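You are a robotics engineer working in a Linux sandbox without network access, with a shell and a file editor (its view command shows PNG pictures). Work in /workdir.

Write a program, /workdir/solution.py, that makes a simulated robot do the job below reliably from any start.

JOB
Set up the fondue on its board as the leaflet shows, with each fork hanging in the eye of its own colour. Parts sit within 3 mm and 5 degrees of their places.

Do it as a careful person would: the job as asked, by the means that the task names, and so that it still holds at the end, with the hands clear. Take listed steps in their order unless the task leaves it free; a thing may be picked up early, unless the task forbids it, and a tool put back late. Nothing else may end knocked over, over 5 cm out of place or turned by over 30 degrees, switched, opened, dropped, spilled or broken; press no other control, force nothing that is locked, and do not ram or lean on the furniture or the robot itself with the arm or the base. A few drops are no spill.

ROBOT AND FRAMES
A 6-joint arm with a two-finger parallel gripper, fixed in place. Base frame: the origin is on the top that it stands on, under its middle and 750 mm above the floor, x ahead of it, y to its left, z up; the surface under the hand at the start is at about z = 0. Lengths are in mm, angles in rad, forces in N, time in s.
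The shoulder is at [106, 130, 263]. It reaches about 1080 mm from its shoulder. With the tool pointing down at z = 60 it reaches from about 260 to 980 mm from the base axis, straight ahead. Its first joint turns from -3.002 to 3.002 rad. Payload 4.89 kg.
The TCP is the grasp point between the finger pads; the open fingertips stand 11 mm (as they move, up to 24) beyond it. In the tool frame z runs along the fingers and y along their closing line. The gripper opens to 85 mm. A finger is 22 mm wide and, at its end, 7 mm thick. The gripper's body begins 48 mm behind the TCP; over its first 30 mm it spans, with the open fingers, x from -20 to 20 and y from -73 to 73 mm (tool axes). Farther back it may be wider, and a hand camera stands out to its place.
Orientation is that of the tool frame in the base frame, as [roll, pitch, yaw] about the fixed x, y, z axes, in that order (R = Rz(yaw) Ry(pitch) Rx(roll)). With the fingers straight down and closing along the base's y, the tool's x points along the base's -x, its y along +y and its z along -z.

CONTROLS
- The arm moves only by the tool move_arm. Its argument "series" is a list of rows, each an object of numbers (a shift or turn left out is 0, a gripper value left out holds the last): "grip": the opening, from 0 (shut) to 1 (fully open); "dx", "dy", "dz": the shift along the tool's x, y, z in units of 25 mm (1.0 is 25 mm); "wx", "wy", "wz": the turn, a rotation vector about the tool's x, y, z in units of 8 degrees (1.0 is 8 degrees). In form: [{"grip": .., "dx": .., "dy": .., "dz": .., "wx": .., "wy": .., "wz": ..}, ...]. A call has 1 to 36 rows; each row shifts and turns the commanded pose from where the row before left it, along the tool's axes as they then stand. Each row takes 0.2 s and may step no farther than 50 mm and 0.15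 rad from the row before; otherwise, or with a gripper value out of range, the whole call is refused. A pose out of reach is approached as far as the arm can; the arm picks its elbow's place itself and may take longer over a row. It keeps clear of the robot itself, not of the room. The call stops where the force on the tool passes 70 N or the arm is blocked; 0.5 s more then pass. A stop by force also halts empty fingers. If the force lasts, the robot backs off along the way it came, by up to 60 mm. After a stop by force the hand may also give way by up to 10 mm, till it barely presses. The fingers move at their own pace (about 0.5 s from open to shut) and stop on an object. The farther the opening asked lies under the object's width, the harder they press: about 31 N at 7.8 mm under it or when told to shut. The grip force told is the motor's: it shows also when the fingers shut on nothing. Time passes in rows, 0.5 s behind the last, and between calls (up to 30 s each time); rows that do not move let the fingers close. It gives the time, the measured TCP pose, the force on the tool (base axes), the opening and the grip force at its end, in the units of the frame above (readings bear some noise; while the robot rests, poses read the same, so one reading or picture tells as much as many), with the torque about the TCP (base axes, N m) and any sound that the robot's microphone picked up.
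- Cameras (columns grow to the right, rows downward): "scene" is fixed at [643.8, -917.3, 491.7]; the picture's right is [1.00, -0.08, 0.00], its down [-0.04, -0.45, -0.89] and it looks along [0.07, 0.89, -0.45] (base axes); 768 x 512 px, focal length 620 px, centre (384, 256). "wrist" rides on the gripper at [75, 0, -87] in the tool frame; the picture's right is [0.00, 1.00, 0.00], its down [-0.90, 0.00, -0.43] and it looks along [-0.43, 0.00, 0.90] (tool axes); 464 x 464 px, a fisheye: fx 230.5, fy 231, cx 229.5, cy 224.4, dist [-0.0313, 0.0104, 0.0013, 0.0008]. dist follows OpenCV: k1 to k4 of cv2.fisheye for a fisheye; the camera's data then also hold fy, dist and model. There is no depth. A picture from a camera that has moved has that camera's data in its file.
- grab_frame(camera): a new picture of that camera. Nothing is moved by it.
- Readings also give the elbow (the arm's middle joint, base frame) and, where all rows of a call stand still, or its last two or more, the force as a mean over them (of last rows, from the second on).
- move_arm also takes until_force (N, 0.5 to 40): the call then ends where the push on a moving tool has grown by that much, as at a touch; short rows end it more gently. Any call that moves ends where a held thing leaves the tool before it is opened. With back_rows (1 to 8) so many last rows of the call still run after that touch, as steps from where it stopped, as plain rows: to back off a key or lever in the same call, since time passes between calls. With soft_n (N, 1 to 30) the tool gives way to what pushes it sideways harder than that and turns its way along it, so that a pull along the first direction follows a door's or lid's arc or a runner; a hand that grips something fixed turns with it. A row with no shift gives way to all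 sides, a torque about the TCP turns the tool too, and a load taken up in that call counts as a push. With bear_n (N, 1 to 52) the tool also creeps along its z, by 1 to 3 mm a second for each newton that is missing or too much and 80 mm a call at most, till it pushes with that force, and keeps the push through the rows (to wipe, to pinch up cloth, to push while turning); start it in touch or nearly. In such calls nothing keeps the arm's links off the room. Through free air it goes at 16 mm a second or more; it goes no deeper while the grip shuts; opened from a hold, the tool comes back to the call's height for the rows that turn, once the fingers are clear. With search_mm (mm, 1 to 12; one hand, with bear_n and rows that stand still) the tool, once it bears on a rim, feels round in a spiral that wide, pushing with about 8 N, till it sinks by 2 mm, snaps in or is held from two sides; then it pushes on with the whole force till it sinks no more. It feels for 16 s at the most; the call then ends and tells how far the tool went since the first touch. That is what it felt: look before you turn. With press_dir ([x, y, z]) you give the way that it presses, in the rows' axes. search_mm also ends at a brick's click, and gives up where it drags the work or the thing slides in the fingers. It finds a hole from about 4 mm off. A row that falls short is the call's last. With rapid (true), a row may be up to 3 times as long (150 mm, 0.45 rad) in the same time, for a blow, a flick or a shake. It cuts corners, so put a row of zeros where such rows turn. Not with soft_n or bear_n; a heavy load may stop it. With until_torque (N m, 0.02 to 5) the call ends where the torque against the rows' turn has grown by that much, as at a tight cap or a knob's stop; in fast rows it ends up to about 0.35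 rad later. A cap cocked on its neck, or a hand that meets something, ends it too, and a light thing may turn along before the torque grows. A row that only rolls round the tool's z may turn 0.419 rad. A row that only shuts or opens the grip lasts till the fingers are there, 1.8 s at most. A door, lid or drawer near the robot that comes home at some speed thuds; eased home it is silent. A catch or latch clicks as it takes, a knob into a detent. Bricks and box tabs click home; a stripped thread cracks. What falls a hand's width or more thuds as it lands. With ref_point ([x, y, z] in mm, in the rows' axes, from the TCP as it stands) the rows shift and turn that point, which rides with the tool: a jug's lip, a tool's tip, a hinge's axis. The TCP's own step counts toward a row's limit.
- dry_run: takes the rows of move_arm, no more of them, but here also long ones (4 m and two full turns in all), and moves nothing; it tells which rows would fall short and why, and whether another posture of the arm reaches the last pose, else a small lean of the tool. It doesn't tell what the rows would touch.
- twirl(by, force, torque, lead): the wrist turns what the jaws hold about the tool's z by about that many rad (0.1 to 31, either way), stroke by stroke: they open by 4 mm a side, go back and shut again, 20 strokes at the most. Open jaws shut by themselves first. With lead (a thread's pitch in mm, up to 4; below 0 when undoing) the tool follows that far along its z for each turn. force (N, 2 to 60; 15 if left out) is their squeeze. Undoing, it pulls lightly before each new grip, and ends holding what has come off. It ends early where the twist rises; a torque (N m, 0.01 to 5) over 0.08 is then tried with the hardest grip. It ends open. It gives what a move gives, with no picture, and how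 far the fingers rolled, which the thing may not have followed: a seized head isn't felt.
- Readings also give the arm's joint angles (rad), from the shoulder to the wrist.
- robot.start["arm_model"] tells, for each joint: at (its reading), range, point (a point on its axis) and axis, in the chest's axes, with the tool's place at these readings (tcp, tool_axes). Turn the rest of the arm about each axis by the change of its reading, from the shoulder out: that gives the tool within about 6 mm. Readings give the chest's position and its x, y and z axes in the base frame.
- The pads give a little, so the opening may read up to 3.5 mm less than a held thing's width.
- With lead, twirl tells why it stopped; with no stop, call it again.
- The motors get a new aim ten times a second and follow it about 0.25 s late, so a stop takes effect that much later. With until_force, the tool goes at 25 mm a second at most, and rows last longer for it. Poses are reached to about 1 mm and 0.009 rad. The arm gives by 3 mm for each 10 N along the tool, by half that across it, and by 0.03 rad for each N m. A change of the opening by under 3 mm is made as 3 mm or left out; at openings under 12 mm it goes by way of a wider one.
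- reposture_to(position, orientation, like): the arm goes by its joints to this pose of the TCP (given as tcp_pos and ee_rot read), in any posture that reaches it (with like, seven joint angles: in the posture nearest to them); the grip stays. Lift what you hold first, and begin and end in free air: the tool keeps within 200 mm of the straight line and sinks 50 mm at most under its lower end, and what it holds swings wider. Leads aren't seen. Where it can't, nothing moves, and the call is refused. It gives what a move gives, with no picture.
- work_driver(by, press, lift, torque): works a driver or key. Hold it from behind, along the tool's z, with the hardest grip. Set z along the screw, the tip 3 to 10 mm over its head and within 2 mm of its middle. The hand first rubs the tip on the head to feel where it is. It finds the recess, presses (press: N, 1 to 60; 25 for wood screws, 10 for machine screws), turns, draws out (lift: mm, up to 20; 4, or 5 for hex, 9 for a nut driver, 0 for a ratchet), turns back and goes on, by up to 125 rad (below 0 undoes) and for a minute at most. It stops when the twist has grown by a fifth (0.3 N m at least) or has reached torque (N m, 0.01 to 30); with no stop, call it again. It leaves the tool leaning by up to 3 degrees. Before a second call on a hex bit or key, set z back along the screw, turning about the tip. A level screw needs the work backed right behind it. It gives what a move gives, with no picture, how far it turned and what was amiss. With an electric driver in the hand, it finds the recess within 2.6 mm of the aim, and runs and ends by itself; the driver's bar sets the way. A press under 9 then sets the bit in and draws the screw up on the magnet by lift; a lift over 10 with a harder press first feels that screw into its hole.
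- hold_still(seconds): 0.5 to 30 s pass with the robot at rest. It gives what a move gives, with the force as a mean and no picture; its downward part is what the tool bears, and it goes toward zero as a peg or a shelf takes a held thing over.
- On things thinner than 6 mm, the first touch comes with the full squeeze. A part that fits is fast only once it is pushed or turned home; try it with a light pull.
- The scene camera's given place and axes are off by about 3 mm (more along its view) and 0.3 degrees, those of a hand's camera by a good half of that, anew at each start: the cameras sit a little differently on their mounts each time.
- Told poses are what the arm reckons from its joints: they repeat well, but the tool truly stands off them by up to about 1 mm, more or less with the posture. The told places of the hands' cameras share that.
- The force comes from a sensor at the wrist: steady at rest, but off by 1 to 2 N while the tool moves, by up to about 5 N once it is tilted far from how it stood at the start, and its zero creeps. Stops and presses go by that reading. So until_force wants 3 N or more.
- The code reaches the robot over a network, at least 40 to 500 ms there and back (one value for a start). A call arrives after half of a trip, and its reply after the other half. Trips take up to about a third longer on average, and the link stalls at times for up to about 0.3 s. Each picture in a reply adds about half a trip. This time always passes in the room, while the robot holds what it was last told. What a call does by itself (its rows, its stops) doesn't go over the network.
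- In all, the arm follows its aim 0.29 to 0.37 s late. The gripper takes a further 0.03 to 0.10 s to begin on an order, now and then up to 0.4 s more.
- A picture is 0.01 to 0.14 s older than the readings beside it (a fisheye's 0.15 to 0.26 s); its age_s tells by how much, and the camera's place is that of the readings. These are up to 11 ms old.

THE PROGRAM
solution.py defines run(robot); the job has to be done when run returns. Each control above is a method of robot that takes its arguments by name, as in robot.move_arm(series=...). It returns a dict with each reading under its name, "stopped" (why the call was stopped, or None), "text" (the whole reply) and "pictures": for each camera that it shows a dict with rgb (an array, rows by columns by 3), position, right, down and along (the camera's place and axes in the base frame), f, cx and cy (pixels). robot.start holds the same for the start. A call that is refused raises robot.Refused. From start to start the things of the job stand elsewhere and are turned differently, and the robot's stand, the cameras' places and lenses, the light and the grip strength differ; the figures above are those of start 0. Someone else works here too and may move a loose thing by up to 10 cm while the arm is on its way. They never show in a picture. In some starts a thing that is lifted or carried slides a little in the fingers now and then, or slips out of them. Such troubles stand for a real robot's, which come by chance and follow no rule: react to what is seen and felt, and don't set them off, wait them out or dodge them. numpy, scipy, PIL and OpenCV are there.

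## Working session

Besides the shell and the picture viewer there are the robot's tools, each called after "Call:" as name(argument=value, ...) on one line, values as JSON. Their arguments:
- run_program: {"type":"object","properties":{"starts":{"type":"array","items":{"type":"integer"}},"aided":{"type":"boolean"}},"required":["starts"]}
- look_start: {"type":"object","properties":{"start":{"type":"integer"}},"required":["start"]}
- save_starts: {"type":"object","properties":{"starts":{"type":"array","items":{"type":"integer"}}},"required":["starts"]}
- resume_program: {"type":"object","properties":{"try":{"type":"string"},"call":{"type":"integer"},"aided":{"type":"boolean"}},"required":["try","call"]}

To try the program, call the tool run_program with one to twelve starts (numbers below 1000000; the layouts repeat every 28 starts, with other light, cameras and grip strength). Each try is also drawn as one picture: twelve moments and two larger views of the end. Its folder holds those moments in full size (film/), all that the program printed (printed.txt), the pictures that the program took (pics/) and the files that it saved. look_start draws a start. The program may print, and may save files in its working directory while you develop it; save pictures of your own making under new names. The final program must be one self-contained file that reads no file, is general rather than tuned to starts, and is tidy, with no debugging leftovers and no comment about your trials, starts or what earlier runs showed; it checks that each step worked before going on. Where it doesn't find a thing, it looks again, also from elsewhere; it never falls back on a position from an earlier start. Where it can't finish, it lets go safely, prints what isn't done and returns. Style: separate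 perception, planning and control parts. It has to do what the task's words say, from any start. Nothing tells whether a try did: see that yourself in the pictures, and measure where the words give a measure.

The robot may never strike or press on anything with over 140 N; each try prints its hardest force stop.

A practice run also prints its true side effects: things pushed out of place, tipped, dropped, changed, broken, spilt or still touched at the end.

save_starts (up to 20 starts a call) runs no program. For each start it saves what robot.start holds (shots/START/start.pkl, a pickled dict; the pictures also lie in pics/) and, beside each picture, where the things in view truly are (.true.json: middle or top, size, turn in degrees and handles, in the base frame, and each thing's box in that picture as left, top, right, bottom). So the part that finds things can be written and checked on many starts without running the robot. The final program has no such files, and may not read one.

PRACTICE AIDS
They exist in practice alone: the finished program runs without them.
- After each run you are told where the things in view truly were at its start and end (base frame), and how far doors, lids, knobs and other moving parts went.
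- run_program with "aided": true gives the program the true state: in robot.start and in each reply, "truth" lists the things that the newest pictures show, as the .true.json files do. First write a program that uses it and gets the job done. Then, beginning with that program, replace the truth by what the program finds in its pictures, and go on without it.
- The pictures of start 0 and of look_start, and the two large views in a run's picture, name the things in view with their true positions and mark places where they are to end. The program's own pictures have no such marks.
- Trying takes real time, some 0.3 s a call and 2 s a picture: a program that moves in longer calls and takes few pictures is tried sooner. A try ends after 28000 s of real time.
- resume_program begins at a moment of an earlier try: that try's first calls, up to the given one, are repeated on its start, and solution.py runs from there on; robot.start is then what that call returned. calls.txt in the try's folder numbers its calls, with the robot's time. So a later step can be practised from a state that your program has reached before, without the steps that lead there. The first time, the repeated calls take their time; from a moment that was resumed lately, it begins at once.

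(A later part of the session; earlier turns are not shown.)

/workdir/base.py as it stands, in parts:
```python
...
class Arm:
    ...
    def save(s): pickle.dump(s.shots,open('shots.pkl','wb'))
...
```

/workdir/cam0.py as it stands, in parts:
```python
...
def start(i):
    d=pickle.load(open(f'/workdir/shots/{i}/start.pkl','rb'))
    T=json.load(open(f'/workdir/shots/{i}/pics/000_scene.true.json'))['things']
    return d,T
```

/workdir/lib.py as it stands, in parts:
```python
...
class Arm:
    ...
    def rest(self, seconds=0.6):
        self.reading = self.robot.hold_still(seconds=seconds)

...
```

View /tmp/s1016.png

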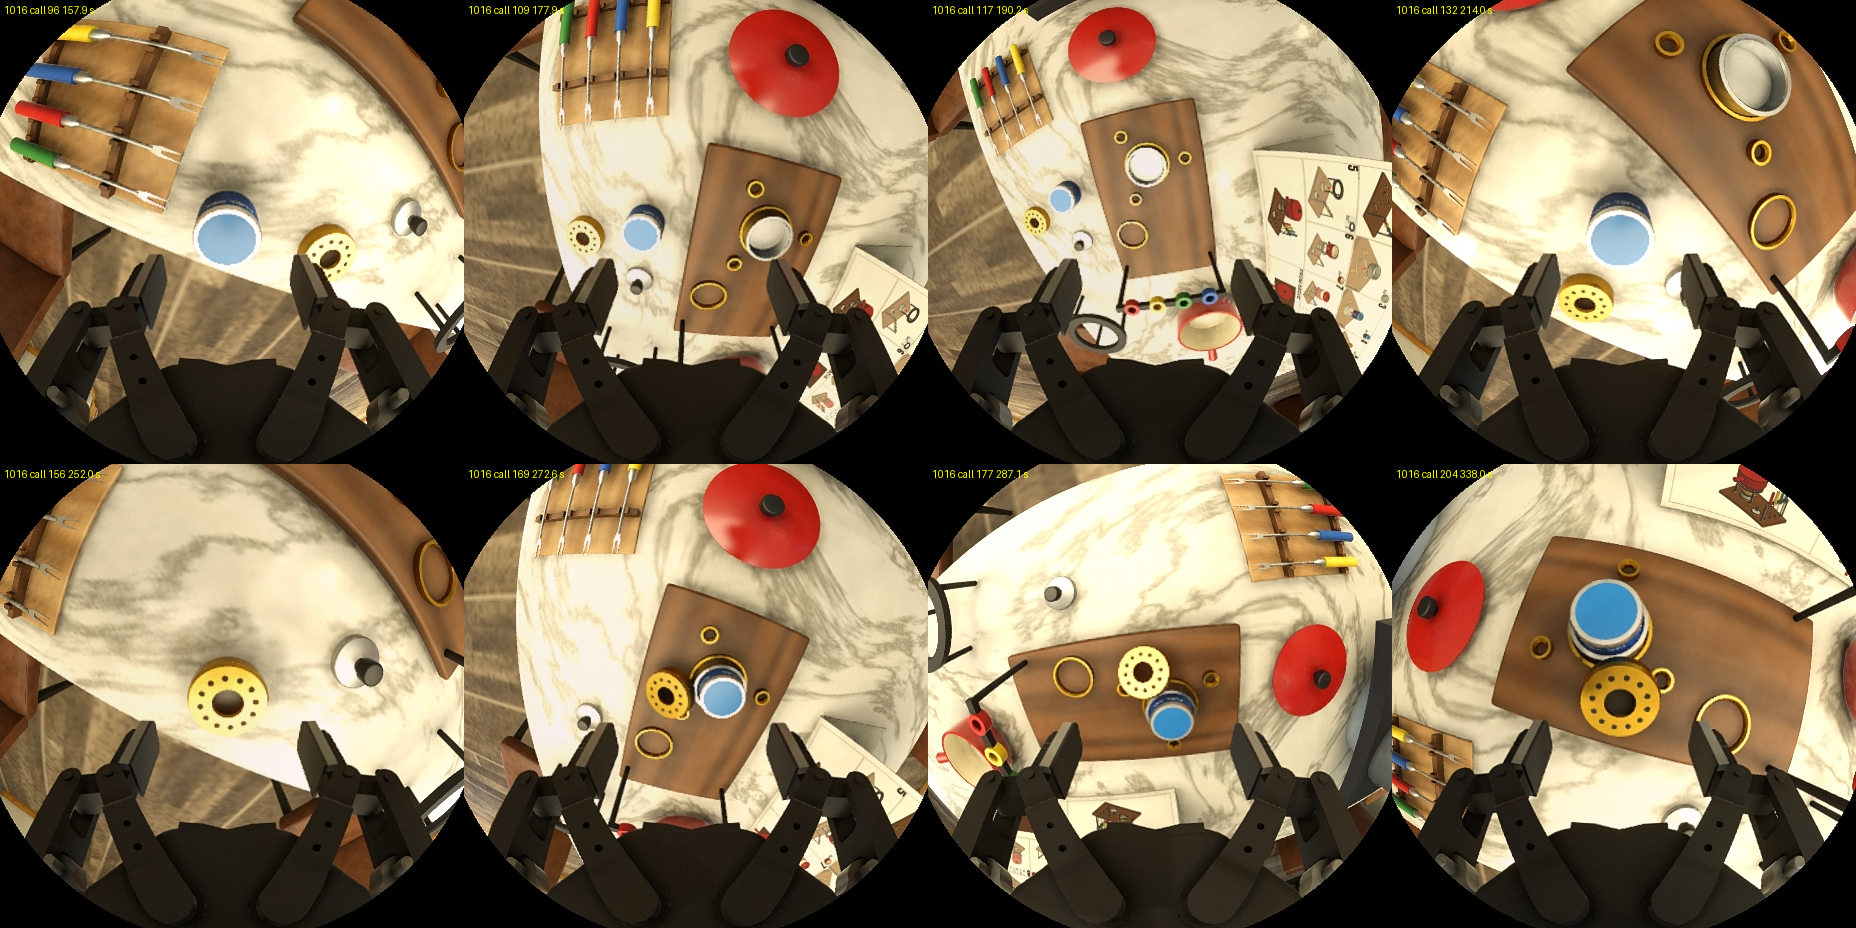

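View /tmp/s1015.png

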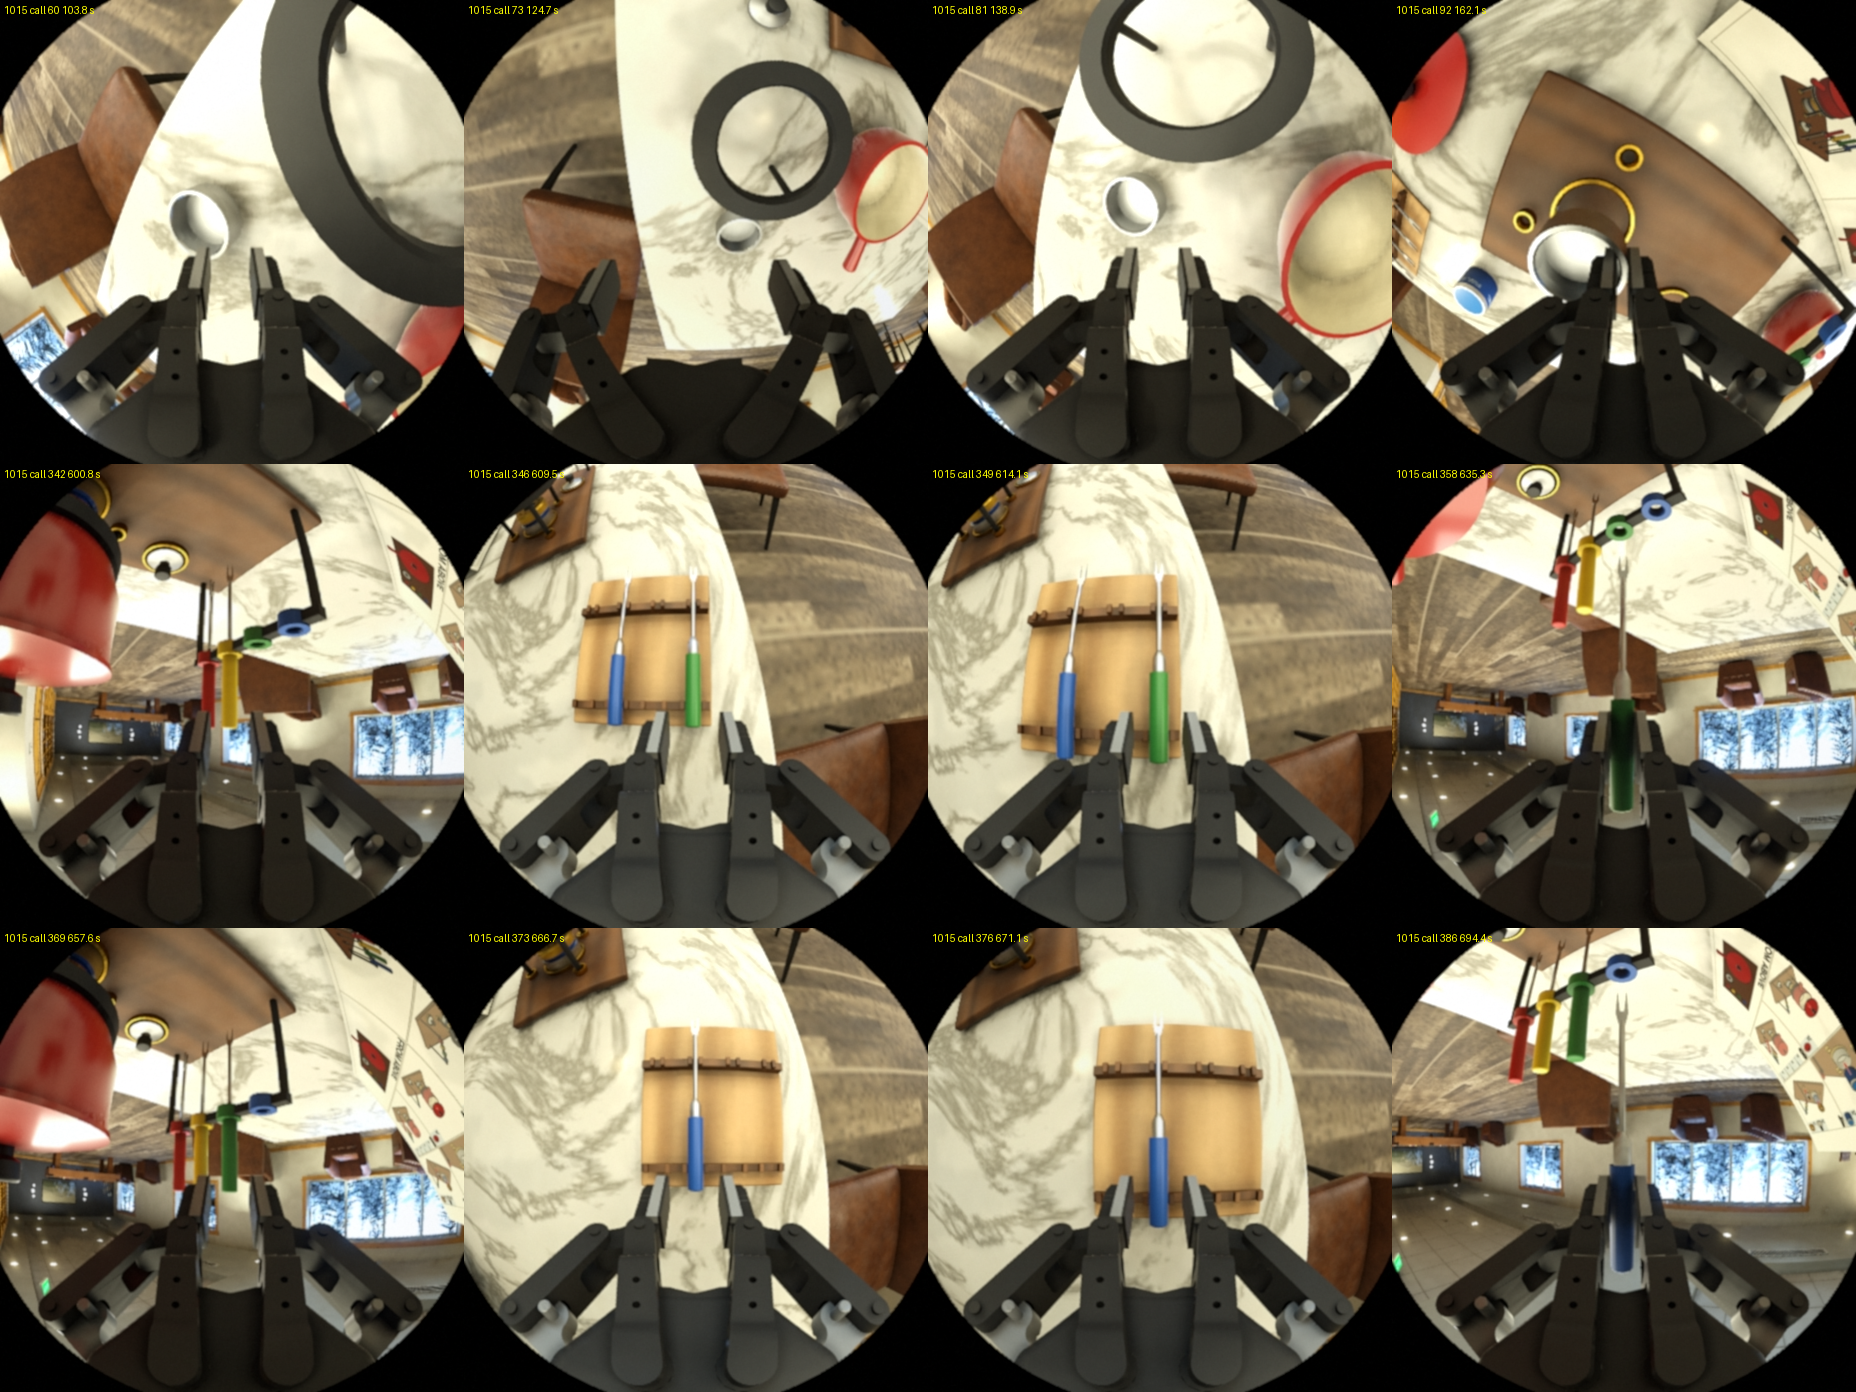

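```bash
cd /workdir && python3 - <<'E'
import glob,os,re
from PIL import Image, ImageDraw
m={'move_arm':'m','dry_run':'d','hold_still':'h','grab_frame':'G','reposture_to':'R'}
def load(s):
    d=f'runs/028_start{s}'
    L=[l.split() for l in open(d+'/calls.txt')]
    L=[l for l in L if len(l)>3]
    seq=''.join(m[l[3]] for l in L)
    pics=sorted(glob.glob(d+'/pics/*_wrist.png'),key=lambda p:int(os.path.basename(p).split('_')[0]))[1:]
    G=[i for i,c in enumerate(seq) if c=='G']
    return L,seq,pics,G
def sheet(items,name,cols=4):
    rows=(len(items)+cols-1)//cols
    im=Image.new('RGB',(464*cols,464*rows))
    for k,(s,i) in enumerate(items):
        L,seq,pics,G=load(s)
        p=Image.open(pics[i]).convert('RGB'); ImageDraw.Draw(p).text((4,4),f'{s} call {G[i]+1} {L[G[i]][1]} s',fill=(255,255,0))
        im.paste(p,(464*(k%cols),464*(k//cols)))
    im.save(name)
items=[(1015,67),(1015,68),(1015,69),(1015,70)]
L,seq,pics,G=load(1019)
c=seq.index('hmmmmmmmh'); k=max(i for i,g in enumerate(G) if g<c); items+=[(1019,k),(1019,k+1)]
L,seq,pics,G=load(1018)
c=seq.index('GmhGhm'); k=G.index(c); items+=[(1018,k+1),(1018,k+2)]
L,seq,pics,G=load(1014)
for x in list(re.finditer('hmmhGdmhGdmhGdmhGmhG',seq))[1:3]:
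    k=G.index(x.start()+4); items+=[(1014,k),(1014,k+2)]
sheet(items,'/tmp/rest.png')
print(items)
E
```

```text
[(1015, 67), (1015, 68), (1015, 69), (1015, 70), (1019, 55), (1019, 56), (1018, 26), (1018, 27), (1014, 40), (1014, 42), (1014, 53), (1014, 55)]
```

View /tmp/rest.png

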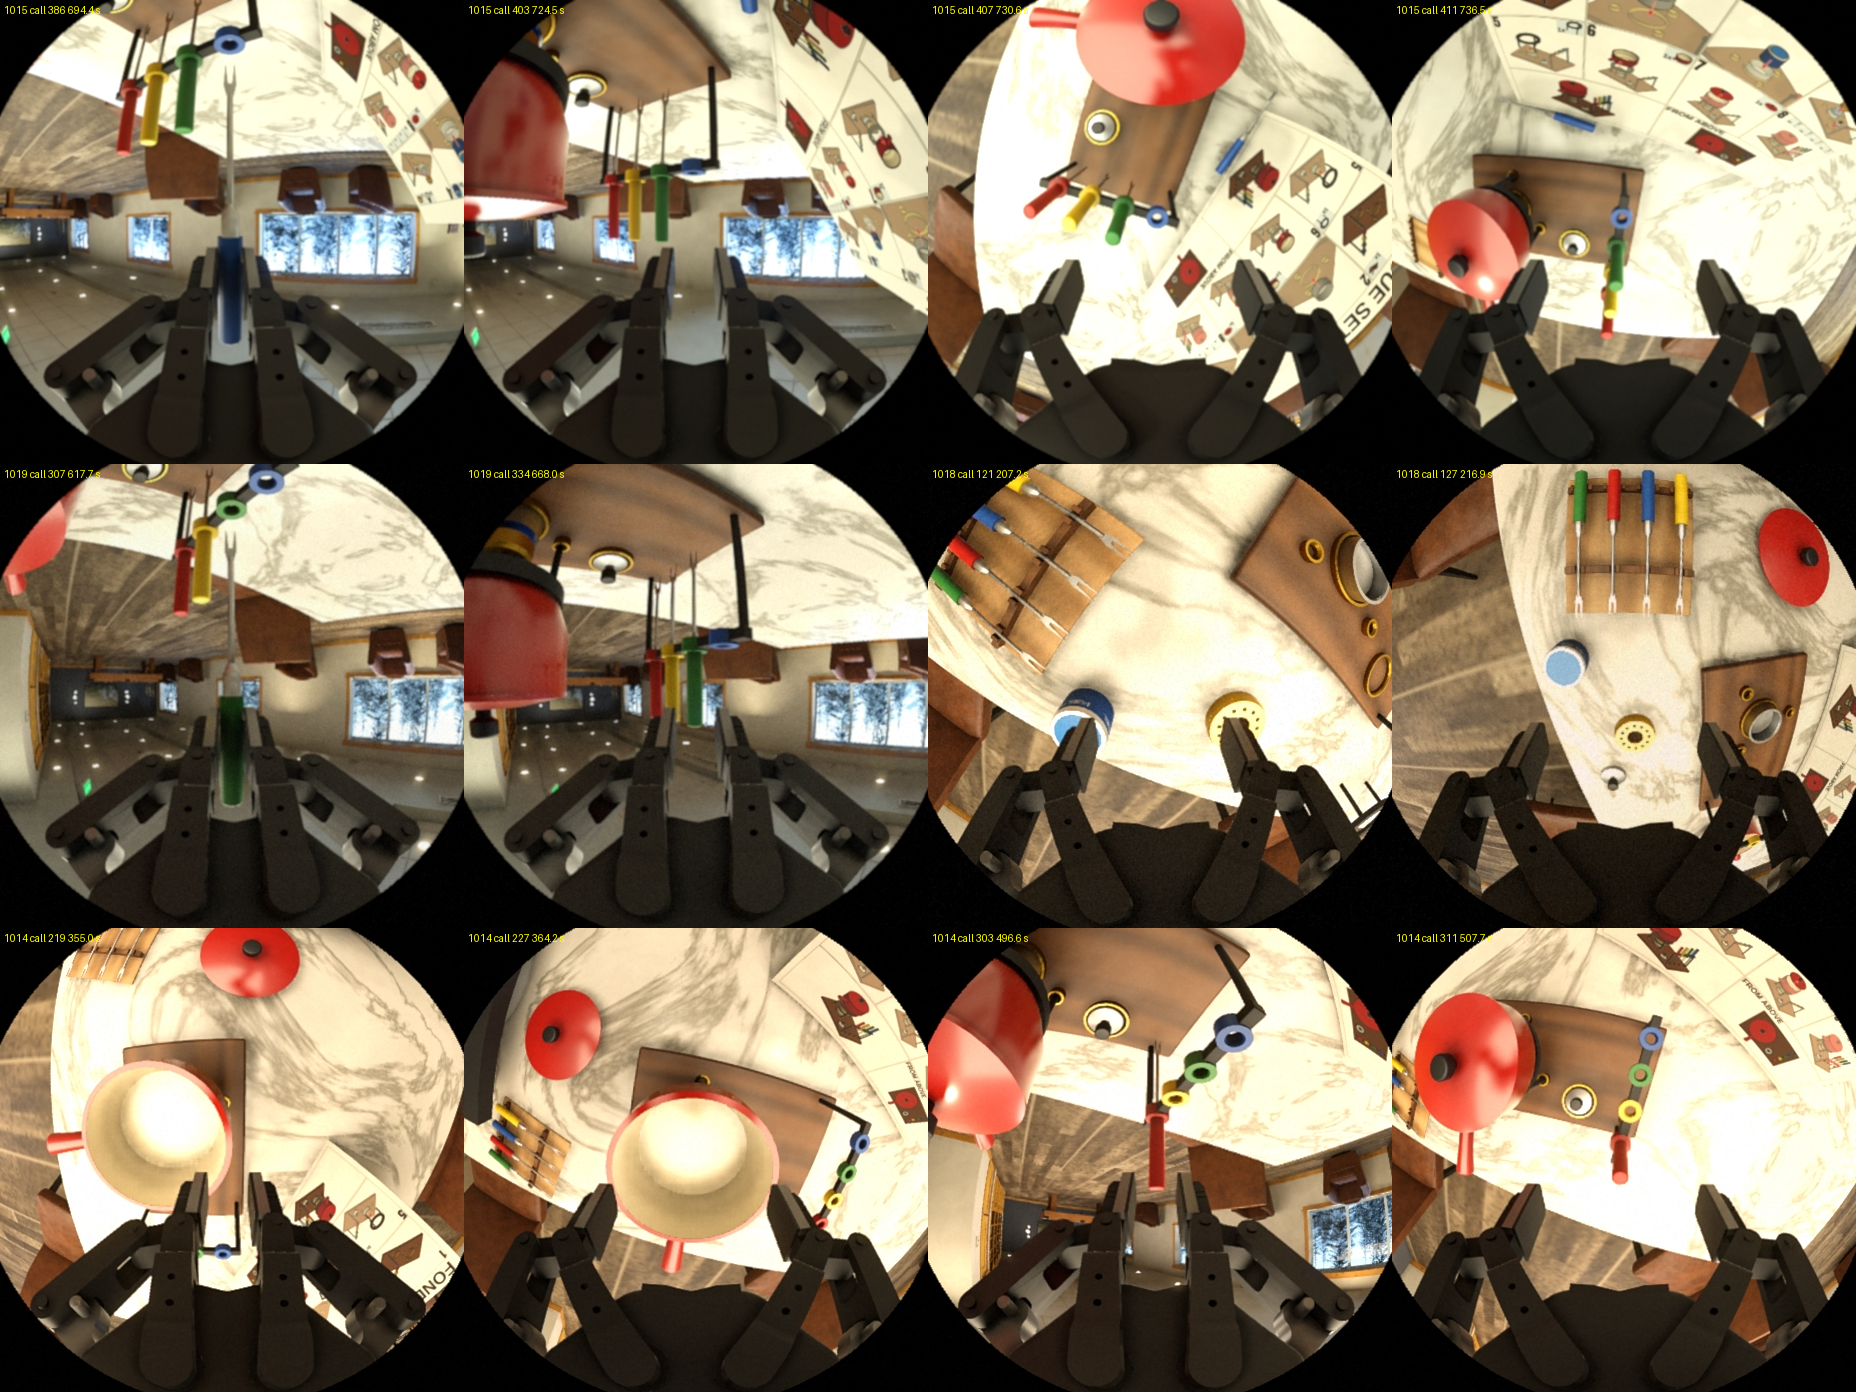

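```bash
cd /workdir && ls -t | head -50; ls -ld --time-style=full-iso runs/028_start1010 runs/028_start1019 runs/027_start1002 runs/026_start1000 runs/026_start1009 solution.py; for f in build.sh mk.sh build.py make.sh; do [ -f $f ] && { echo "== $f"; cat $f; }; done; cat src/f2_scout.py
```

```text
runs
src_v28
solution.py
lib.py
final.py
t52.py
t46.py
harn.py
w1002b.pkl
t51.py
w1002.pkl
t50.py
off.py
final_v26.py
chk.py
src_v25
t49.py
e9.py
t48.py
t47.py
t45.py
t44.py
e8.py
t43.py
t40.py
src_v23
e7.py
s2.txt
s1.txt
sim.py
t42.py
w21_4.pkl
w17_1.pkl
nr17_3.pkl
nr17_2.pkl
nr17_1.pkl
w19_2.pkl
nr19_3.pkl
w21_1.pkl
nr19_2.pkl
nr19_1.pkl
nr21_3.pkl
nr21_2.pkl
nr21_1.pkl
t41.py
leaf.pkl
db.py
t39.py
lint.py
dev.py
drwxr-xr-x 4 agent agent   4096 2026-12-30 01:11:22.690092930 +0000 runs/026_start1000
drwxr-xr-x 4 agent agent   4096 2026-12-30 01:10:34.142090609 +0000 runs/026_start1009
drwxr-xr-x 4 agent agent   4096 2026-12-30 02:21:29.594294047 +0000 runs/027_start1002
drwxr-xr-x 4 agent agent   4096 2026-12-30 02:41:11.518350550 +0000 runs/028_start1010
drwxr-xr-x 4 agent agent   4096 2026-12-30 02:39:16.658345059 +0000 runs/028_start1019
-rw-r--r-- 1 agent agent 107737 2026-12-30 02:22:22.084015072 +0000 solution.py
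== mk.sh
cd /workdir; cat src/*.py > final.py; cat final.py dev.py > lib.py


# ======================================================================================
# Looking round
# ======================================================================================

FINDING_ORDER = [BOARD, "leaflet", "pot lid", "fondue pot", "iron stand", *FORKS,
                 "fuel tin", "flame ring", "snuffer", "burner cup"]
WORKSPACE = (-200, -1000), (1300, 700)
LOW_THINGS = Box(ORIGIN, (170, -1000, 0), (1400, 800, 100))

# Where the camera looks (distance and bearing from the first joint), which way it faces from there, and its slant.
FAN = [(430, 25, 0, 10), (640, 12, 65, 22), (860, 16, 0, 28), (860, -12, 0, 28), (600, -22, 65, 22), (430, -20, 0, 10),
       (860, -40, 0, 28), (780, -68, 0, 28), (460, -68, 0, 10)]
WIDER_FAN = [(600, -95, 0, 22), (620, -50, -65, 22), (930, -26, 0, 33), (650, -5, -65, 22), (930, 4, 0, 33),
             (780, 40, 0, 28), (500, 60, 0, 15)]


class Scout:
    """Moves the hand's camera about to find things and to check on them."""

    def __init__(self, pilot):
        self.pilot, self.arm, self.world = pilot, pilot.arm, pilot.world
        self.trusted = set()  # things that were doubted at a glance, and then found in their place

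    def look(self):
        """A view from where the hand is. Loose things near by that it doesn't show in their place come into doubt."""
        world, load, view = self.world, self.pilot.load, self.arm.look()
        if load:
            world.poses[load.name] = view.tool @ load.in_hand
        skipped = {*world.seated, *world.doubts, *self.trusted, load and load.name}
        for name, T in world.poses.items():
            if name in FINDING_ORDER and name not in skipped and np.linalg.norm(T[:3, 3] - view.camera[:3, 3]) < 450:
                fit = self.fit(name, [view], freedom=NUDGED, reaches=(3, 2, 1.5))
                if fit.points > (40 if name in PARTS else 150) and fit.support < 0.12:
                    world.doubts.add(name)
        return view

    def bearing(self, place):
        return np.arctan2(*(place - self.pilot.kin.base)[1::-1])

    def view_of(self, target, distance, turn, slants):
        """A view of a place, facing this far round from the arm's own direction; None if that is out of reach."""
        for slant, farther in product(slants, (0, 60, 130)):
            tool = looking_at(target, distance + farther, self.bearing(target) + turn * DEG, slant * DEG)
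            if self.pilot.is_free(tool, Arm.FULL_GAP) and self.pilot.go(tool, Arm.FULL_GAP):
                return self.look()
        return None

    def views_round(self, target, distance, turns=(0, 70, -70)):
        views = [self.view_of(target, distance, turn, (25, 38, 12, 50)) for turn in turns]
        return [view for view in views if view]

    def sweep(self, fan):
        views = [self.view_of(self.pilot.kin.base * (1, 1, 0) + reach * heading(bearing * DEG),
                              440 / np.cos(slant * DEG), turn, [slant]) for reach, bearing, turn, slant in fan]
        return [view for view in views if view]

    # ---- the first survey

    def survey(self):
        world = self.world
        world.poses.clear()
        world.unseen = [Box(ORIGIN, (200, -1000, 0), (1400, 800, TALLEST))]
        self.pilot.rise_to(TALLEST + 70)
        views = self.sweep(FAN)
        if not self.identify_landmarks(views):
            views += self.sweep(WIDER_FAN)
            if not self.identify_landmarks(views):
                raise Trouble("the board or the leaflet is nowhere to be seen")
        world.unseen = [LOW_THINGS]
        self.calibrate()
        self.identify("leaflet", views)
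        missing = [name for name in FINDING_ORDER[2:] if not self.identify(name, views)]
        if missing:
            views += self.sweep(WIDER_FAN)
            for name in missing:
                self.identify(name, views)
        world.place_fork_rest()
        world.outline_table()
        world.unseen = []

    def identify_landmarks(self, views):
        """Finds the board and the leaflet. The board's likeliest place gives a first measure of the camera's mount."""
        for fit in find(Floorplan(views, *WORKSPACE, 5), self.world, BOARD)[:1]:
            calibrate(best_views(views, fit.pose[:3, 3], 7), self.world.shapes[BOARD], fit.pose)
        return self.identify(BOARD, views) and self.identify("leaflet", views)

    def identify(self, name, views, levels=None):
        """Finds a thing anywhere in the views. Places that are in doubt get a closer view, which is added to them."""
        visited = []
        while True:
            plan = Floorplan(views, *WORKSPACE, 2 if name in PARTS else 5)
            fits = find(plan, self.world, name, levels or [FORK_REST_HEIGHT if name in FORKS else 0])
            if not fits:
                return False
            rivals = [fit for fit in fits[1:] if np.linalg.norm(fit.pose[:3, 3] - fits[0].pose[:3, 3]) > 15]
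            doubtful = [fit for fit in [fits[0], *rivals[:2]] if fit.merit > 0.7 * fits[0].merit]
            fresh = [fit.pose[:3, 3] for fit in doubtful
                     if all(np.linalg.norm(fit.pose[:3, 3] - place) > 80 for place in visited)]
            if (len(doubtful) == 1 and fits[0].merit > SURE) or not fresh or len(visited) > 3:
                break
            visited.append(fresh[0])
            views += self.views_round(fresh[0], 260 if name in PARTS else 420, (35, -35))
        if fits[0].merit > LIKELY:
            self.world.relocate(name, fits[0].pose)
            self.world.doubts.discard(name)
        return fits[0].merit > LIKELY

    def calibrate(self):
        """Measures the board, the colours of its eyes and the camera's mount from several sides."""
        world = self.world
        for _ in range(3):
            if BOARD in world.doubts and not self.search(BOARD):
                break
            views = [self.view_of(carry(world.poses[BOARD], (x, 0, 20)), distance, turn, slants)
                     for x, distance, turn, slants in ((-30, 270, 0, [0, 12]), (50, 280, -100, [25, 12]),
                                                       (50, 280, 100, [25, 12]), (20, 330, 0, [42, 30]))]
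            views = [view for view in views if view]
            world.relocate(BOARD, self.fit(BOARD, views[-1:]).pose)
            if len(views) > 1 and min(self.fit(BOARD, [view]).merit for view in views) > LIKELY:
                world.eye_colours = read_eye_colours(views, world.poses[BOARD])
                world.shapes[BOARD] = board_shape(world.eye_colours)
                world.relocate(BOARD, calibrate(views, world.shapes[BOARD], world.poses[BOARD], world.solids(BOARD)))
                return
            world.doubts.add(BOARD)
        raise Trouble("the board can't be measured")

    # ---- single things

    def fit(self, name, views, guess=None, **options):
        guess = self.world.poses[name] if guess is None else guess
        return fit_pose(views, self.world.shapes[name], guess, others=self.world.solids(name), **options)

    def measure(self, name, views):
        freedom = ASKEW / 2 if is_askew(name, self.world.poses[name]) else ON_TABLE
        return best_fit(views, SHAPES[name], self.world.poses[name], freedom=freedom, others=self.world.solids(name))

    def levels(self, name):
        """The heights at which a thing may stand."""
        if name in FORKS:
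            return FORK_REST_HEIGHT, FORK_RADIUS, BOARD_TOP + FORK_RADIUS
        return sorted({0.0, BOARD_TOP, PARTS[name].seat[2, 3]}) if name in PARTS else (0.0,)

    def search(self, name):
        """Finds a thing that may have moved: first round its last place, then all over the table."""
        world = self.world
        last = world.poses.get(name)
        world.doubts.add(name)
        if last is not None and self.search_round(name, last):
            if np.linalg.norm((world.poses[name] - last)[:3, 3]) < 4:
                self.trusted.add(name)
            return True
        unseen, world.unseen = world.unseen, [LOW_THINGS]
        try:
            self.pilot.rise_to(150)
            views = self.sweep(FAN + WIDER_FAN)
            if self.identify(name, views, self.levels(name)):
                return True
            fits = find_toppled(Floorplan(views, *WORKSPACE, 3), world, name)
            return bool(fits) and self.search_round(name, fits[0].pose)
        finally:
            world.unseen = unseen

    def search_round(self, name, T):
        """Looks for a thing near this pose, with more views unless the first show it plainly."""
        world, place, views = self.world, T[:3, 3] * (1, 1, 0), []
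        room = world.with_poses({name: T}).whereabouts(name)
        facing = wrap(yaw_of(T) + 90 * DEG - self.bearing(place)) / DEG if name == "leaflet" else 0
        for turns, is_last in (((35, -35), False), ((100, -100, 0), True)):
            views += self.views_round(place + room.high / 3 * Z, room.radius + 90, facing + np.array(turns))
            others = world.with_poses(dict.fromkeys(world.doubts | set(world.seated if name == BOARD else [])))
            plan = Floorplan(views, place - room.radius, place + room.radius, room.radius / 110)
            fits = find_anyhow(plan, others, name, self.levels(name), is_last) if views else []
            if fits and fits[0].merit > SURE and (is_last or is_plain(name, fits)):
                world.relocate(name, fits[0].pose)
                world.doubts.discard(name)
                return True
        return False

    def board_is_there(self, view):
        """Checks the board in a view, and takes up any small shift of it."""
        world = self.world
        fit = self.fit(BOARD, [view], freedom=np.array([4, 4, 0.15, 0.001, 0.001, 0.015]))
        shifted = np.abs(carry(fit.pose, EYES[[0, -1]]) - carry(world.poses[BOARD], EYES[[0, -1]])).max()
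        if fit.points > 150 and fit.support > 0.5 and shifted > 2:
            world.relocate(BOARD, fit.pose)
        support, points = pooled_support(view, world, [BOARD, *world.seated])
        return support > 0.3 or points < 40

    def measure_load(self, view):
        """Takes up how far a part that is held by its wall has swung round the fingers or slid down in them."""
        load = self.pilot.load
        fit = self.fit(load.name, [view], freedom=SWUNG, frame=flat(*view.tool[:3, 3]), reaches=(6, 4, 3, 2, 1.5, 1.5))
        if fit.merit > LIKELY:
            load.in_hand = inverse(view.tool) @ fit.pose

    def fit_in_seat(self, name, views, leeway=1.0):
        """The part's fit at its seat; it has no support if it leads away from there."""
        guess = seat = self.world.seat(name)
        if name in FORKS:
            guess = seat = seat @ spin(Z, yaw_of(self.world.poses[name]) - yaw_of(seat))
        elif name in KEYED:
            guess = best_turned(views, SHAPES[name], seat, self.world.solids(name), trust=0.35)
        fit = self.fit(name, views, guess, freedom=NUDGED * (1, 1, 1, 1, 1, 2))
        distance, angle = misfit(name, fit.pose, seat)
        return Fit(fit.pose, fit.support * (distance < 2.8 * leeway and angle < 4 * DEG * leeway), fit.points)

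    def is_seated(self, name, views, leeway=1.0):
        """Whether the part is in its place; closer views from the sides are taken if these leave it open."""
        if views and self.fit_in_seat(name, views, leeway).merit > LIKELY / leeway:
            return True
        fit = self.fit_in_seat(name, self.views_round(self.world.seat(name)[:3, 3] + 15 * Z, 230, (50, -50)), leeway)
        return fit.merit > LIKELY / leeway or fit.points < 40

    def inspect(self):
        """Checks the board and all that has been put on it. The parts hide each other, so the fits get leeway."""
        world = self.world
        views = self.views_round(carry(world.poses[BOARD], (20, 0, 70)), 330, (0, 100, -100))
        if not all([self.board_is_there(view) for view in views]) or BOARD in world.doubts:
            world.doubts.add(BOARD)
            raise Trouble("the board is not where it was")
        fit = self.fit(BOARD, views, freedom=NUDGED)
        if fit.merit > SURE:
            world.relocate(BOARD, fit.pose)
        for name in list(world.seated):
            if self.fit_in_seat(name, views).points > 60 and not self.is_seated(name, views, leeway=1.8):
                world.seated.remove(name)
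                world.doubts.add(name)
```

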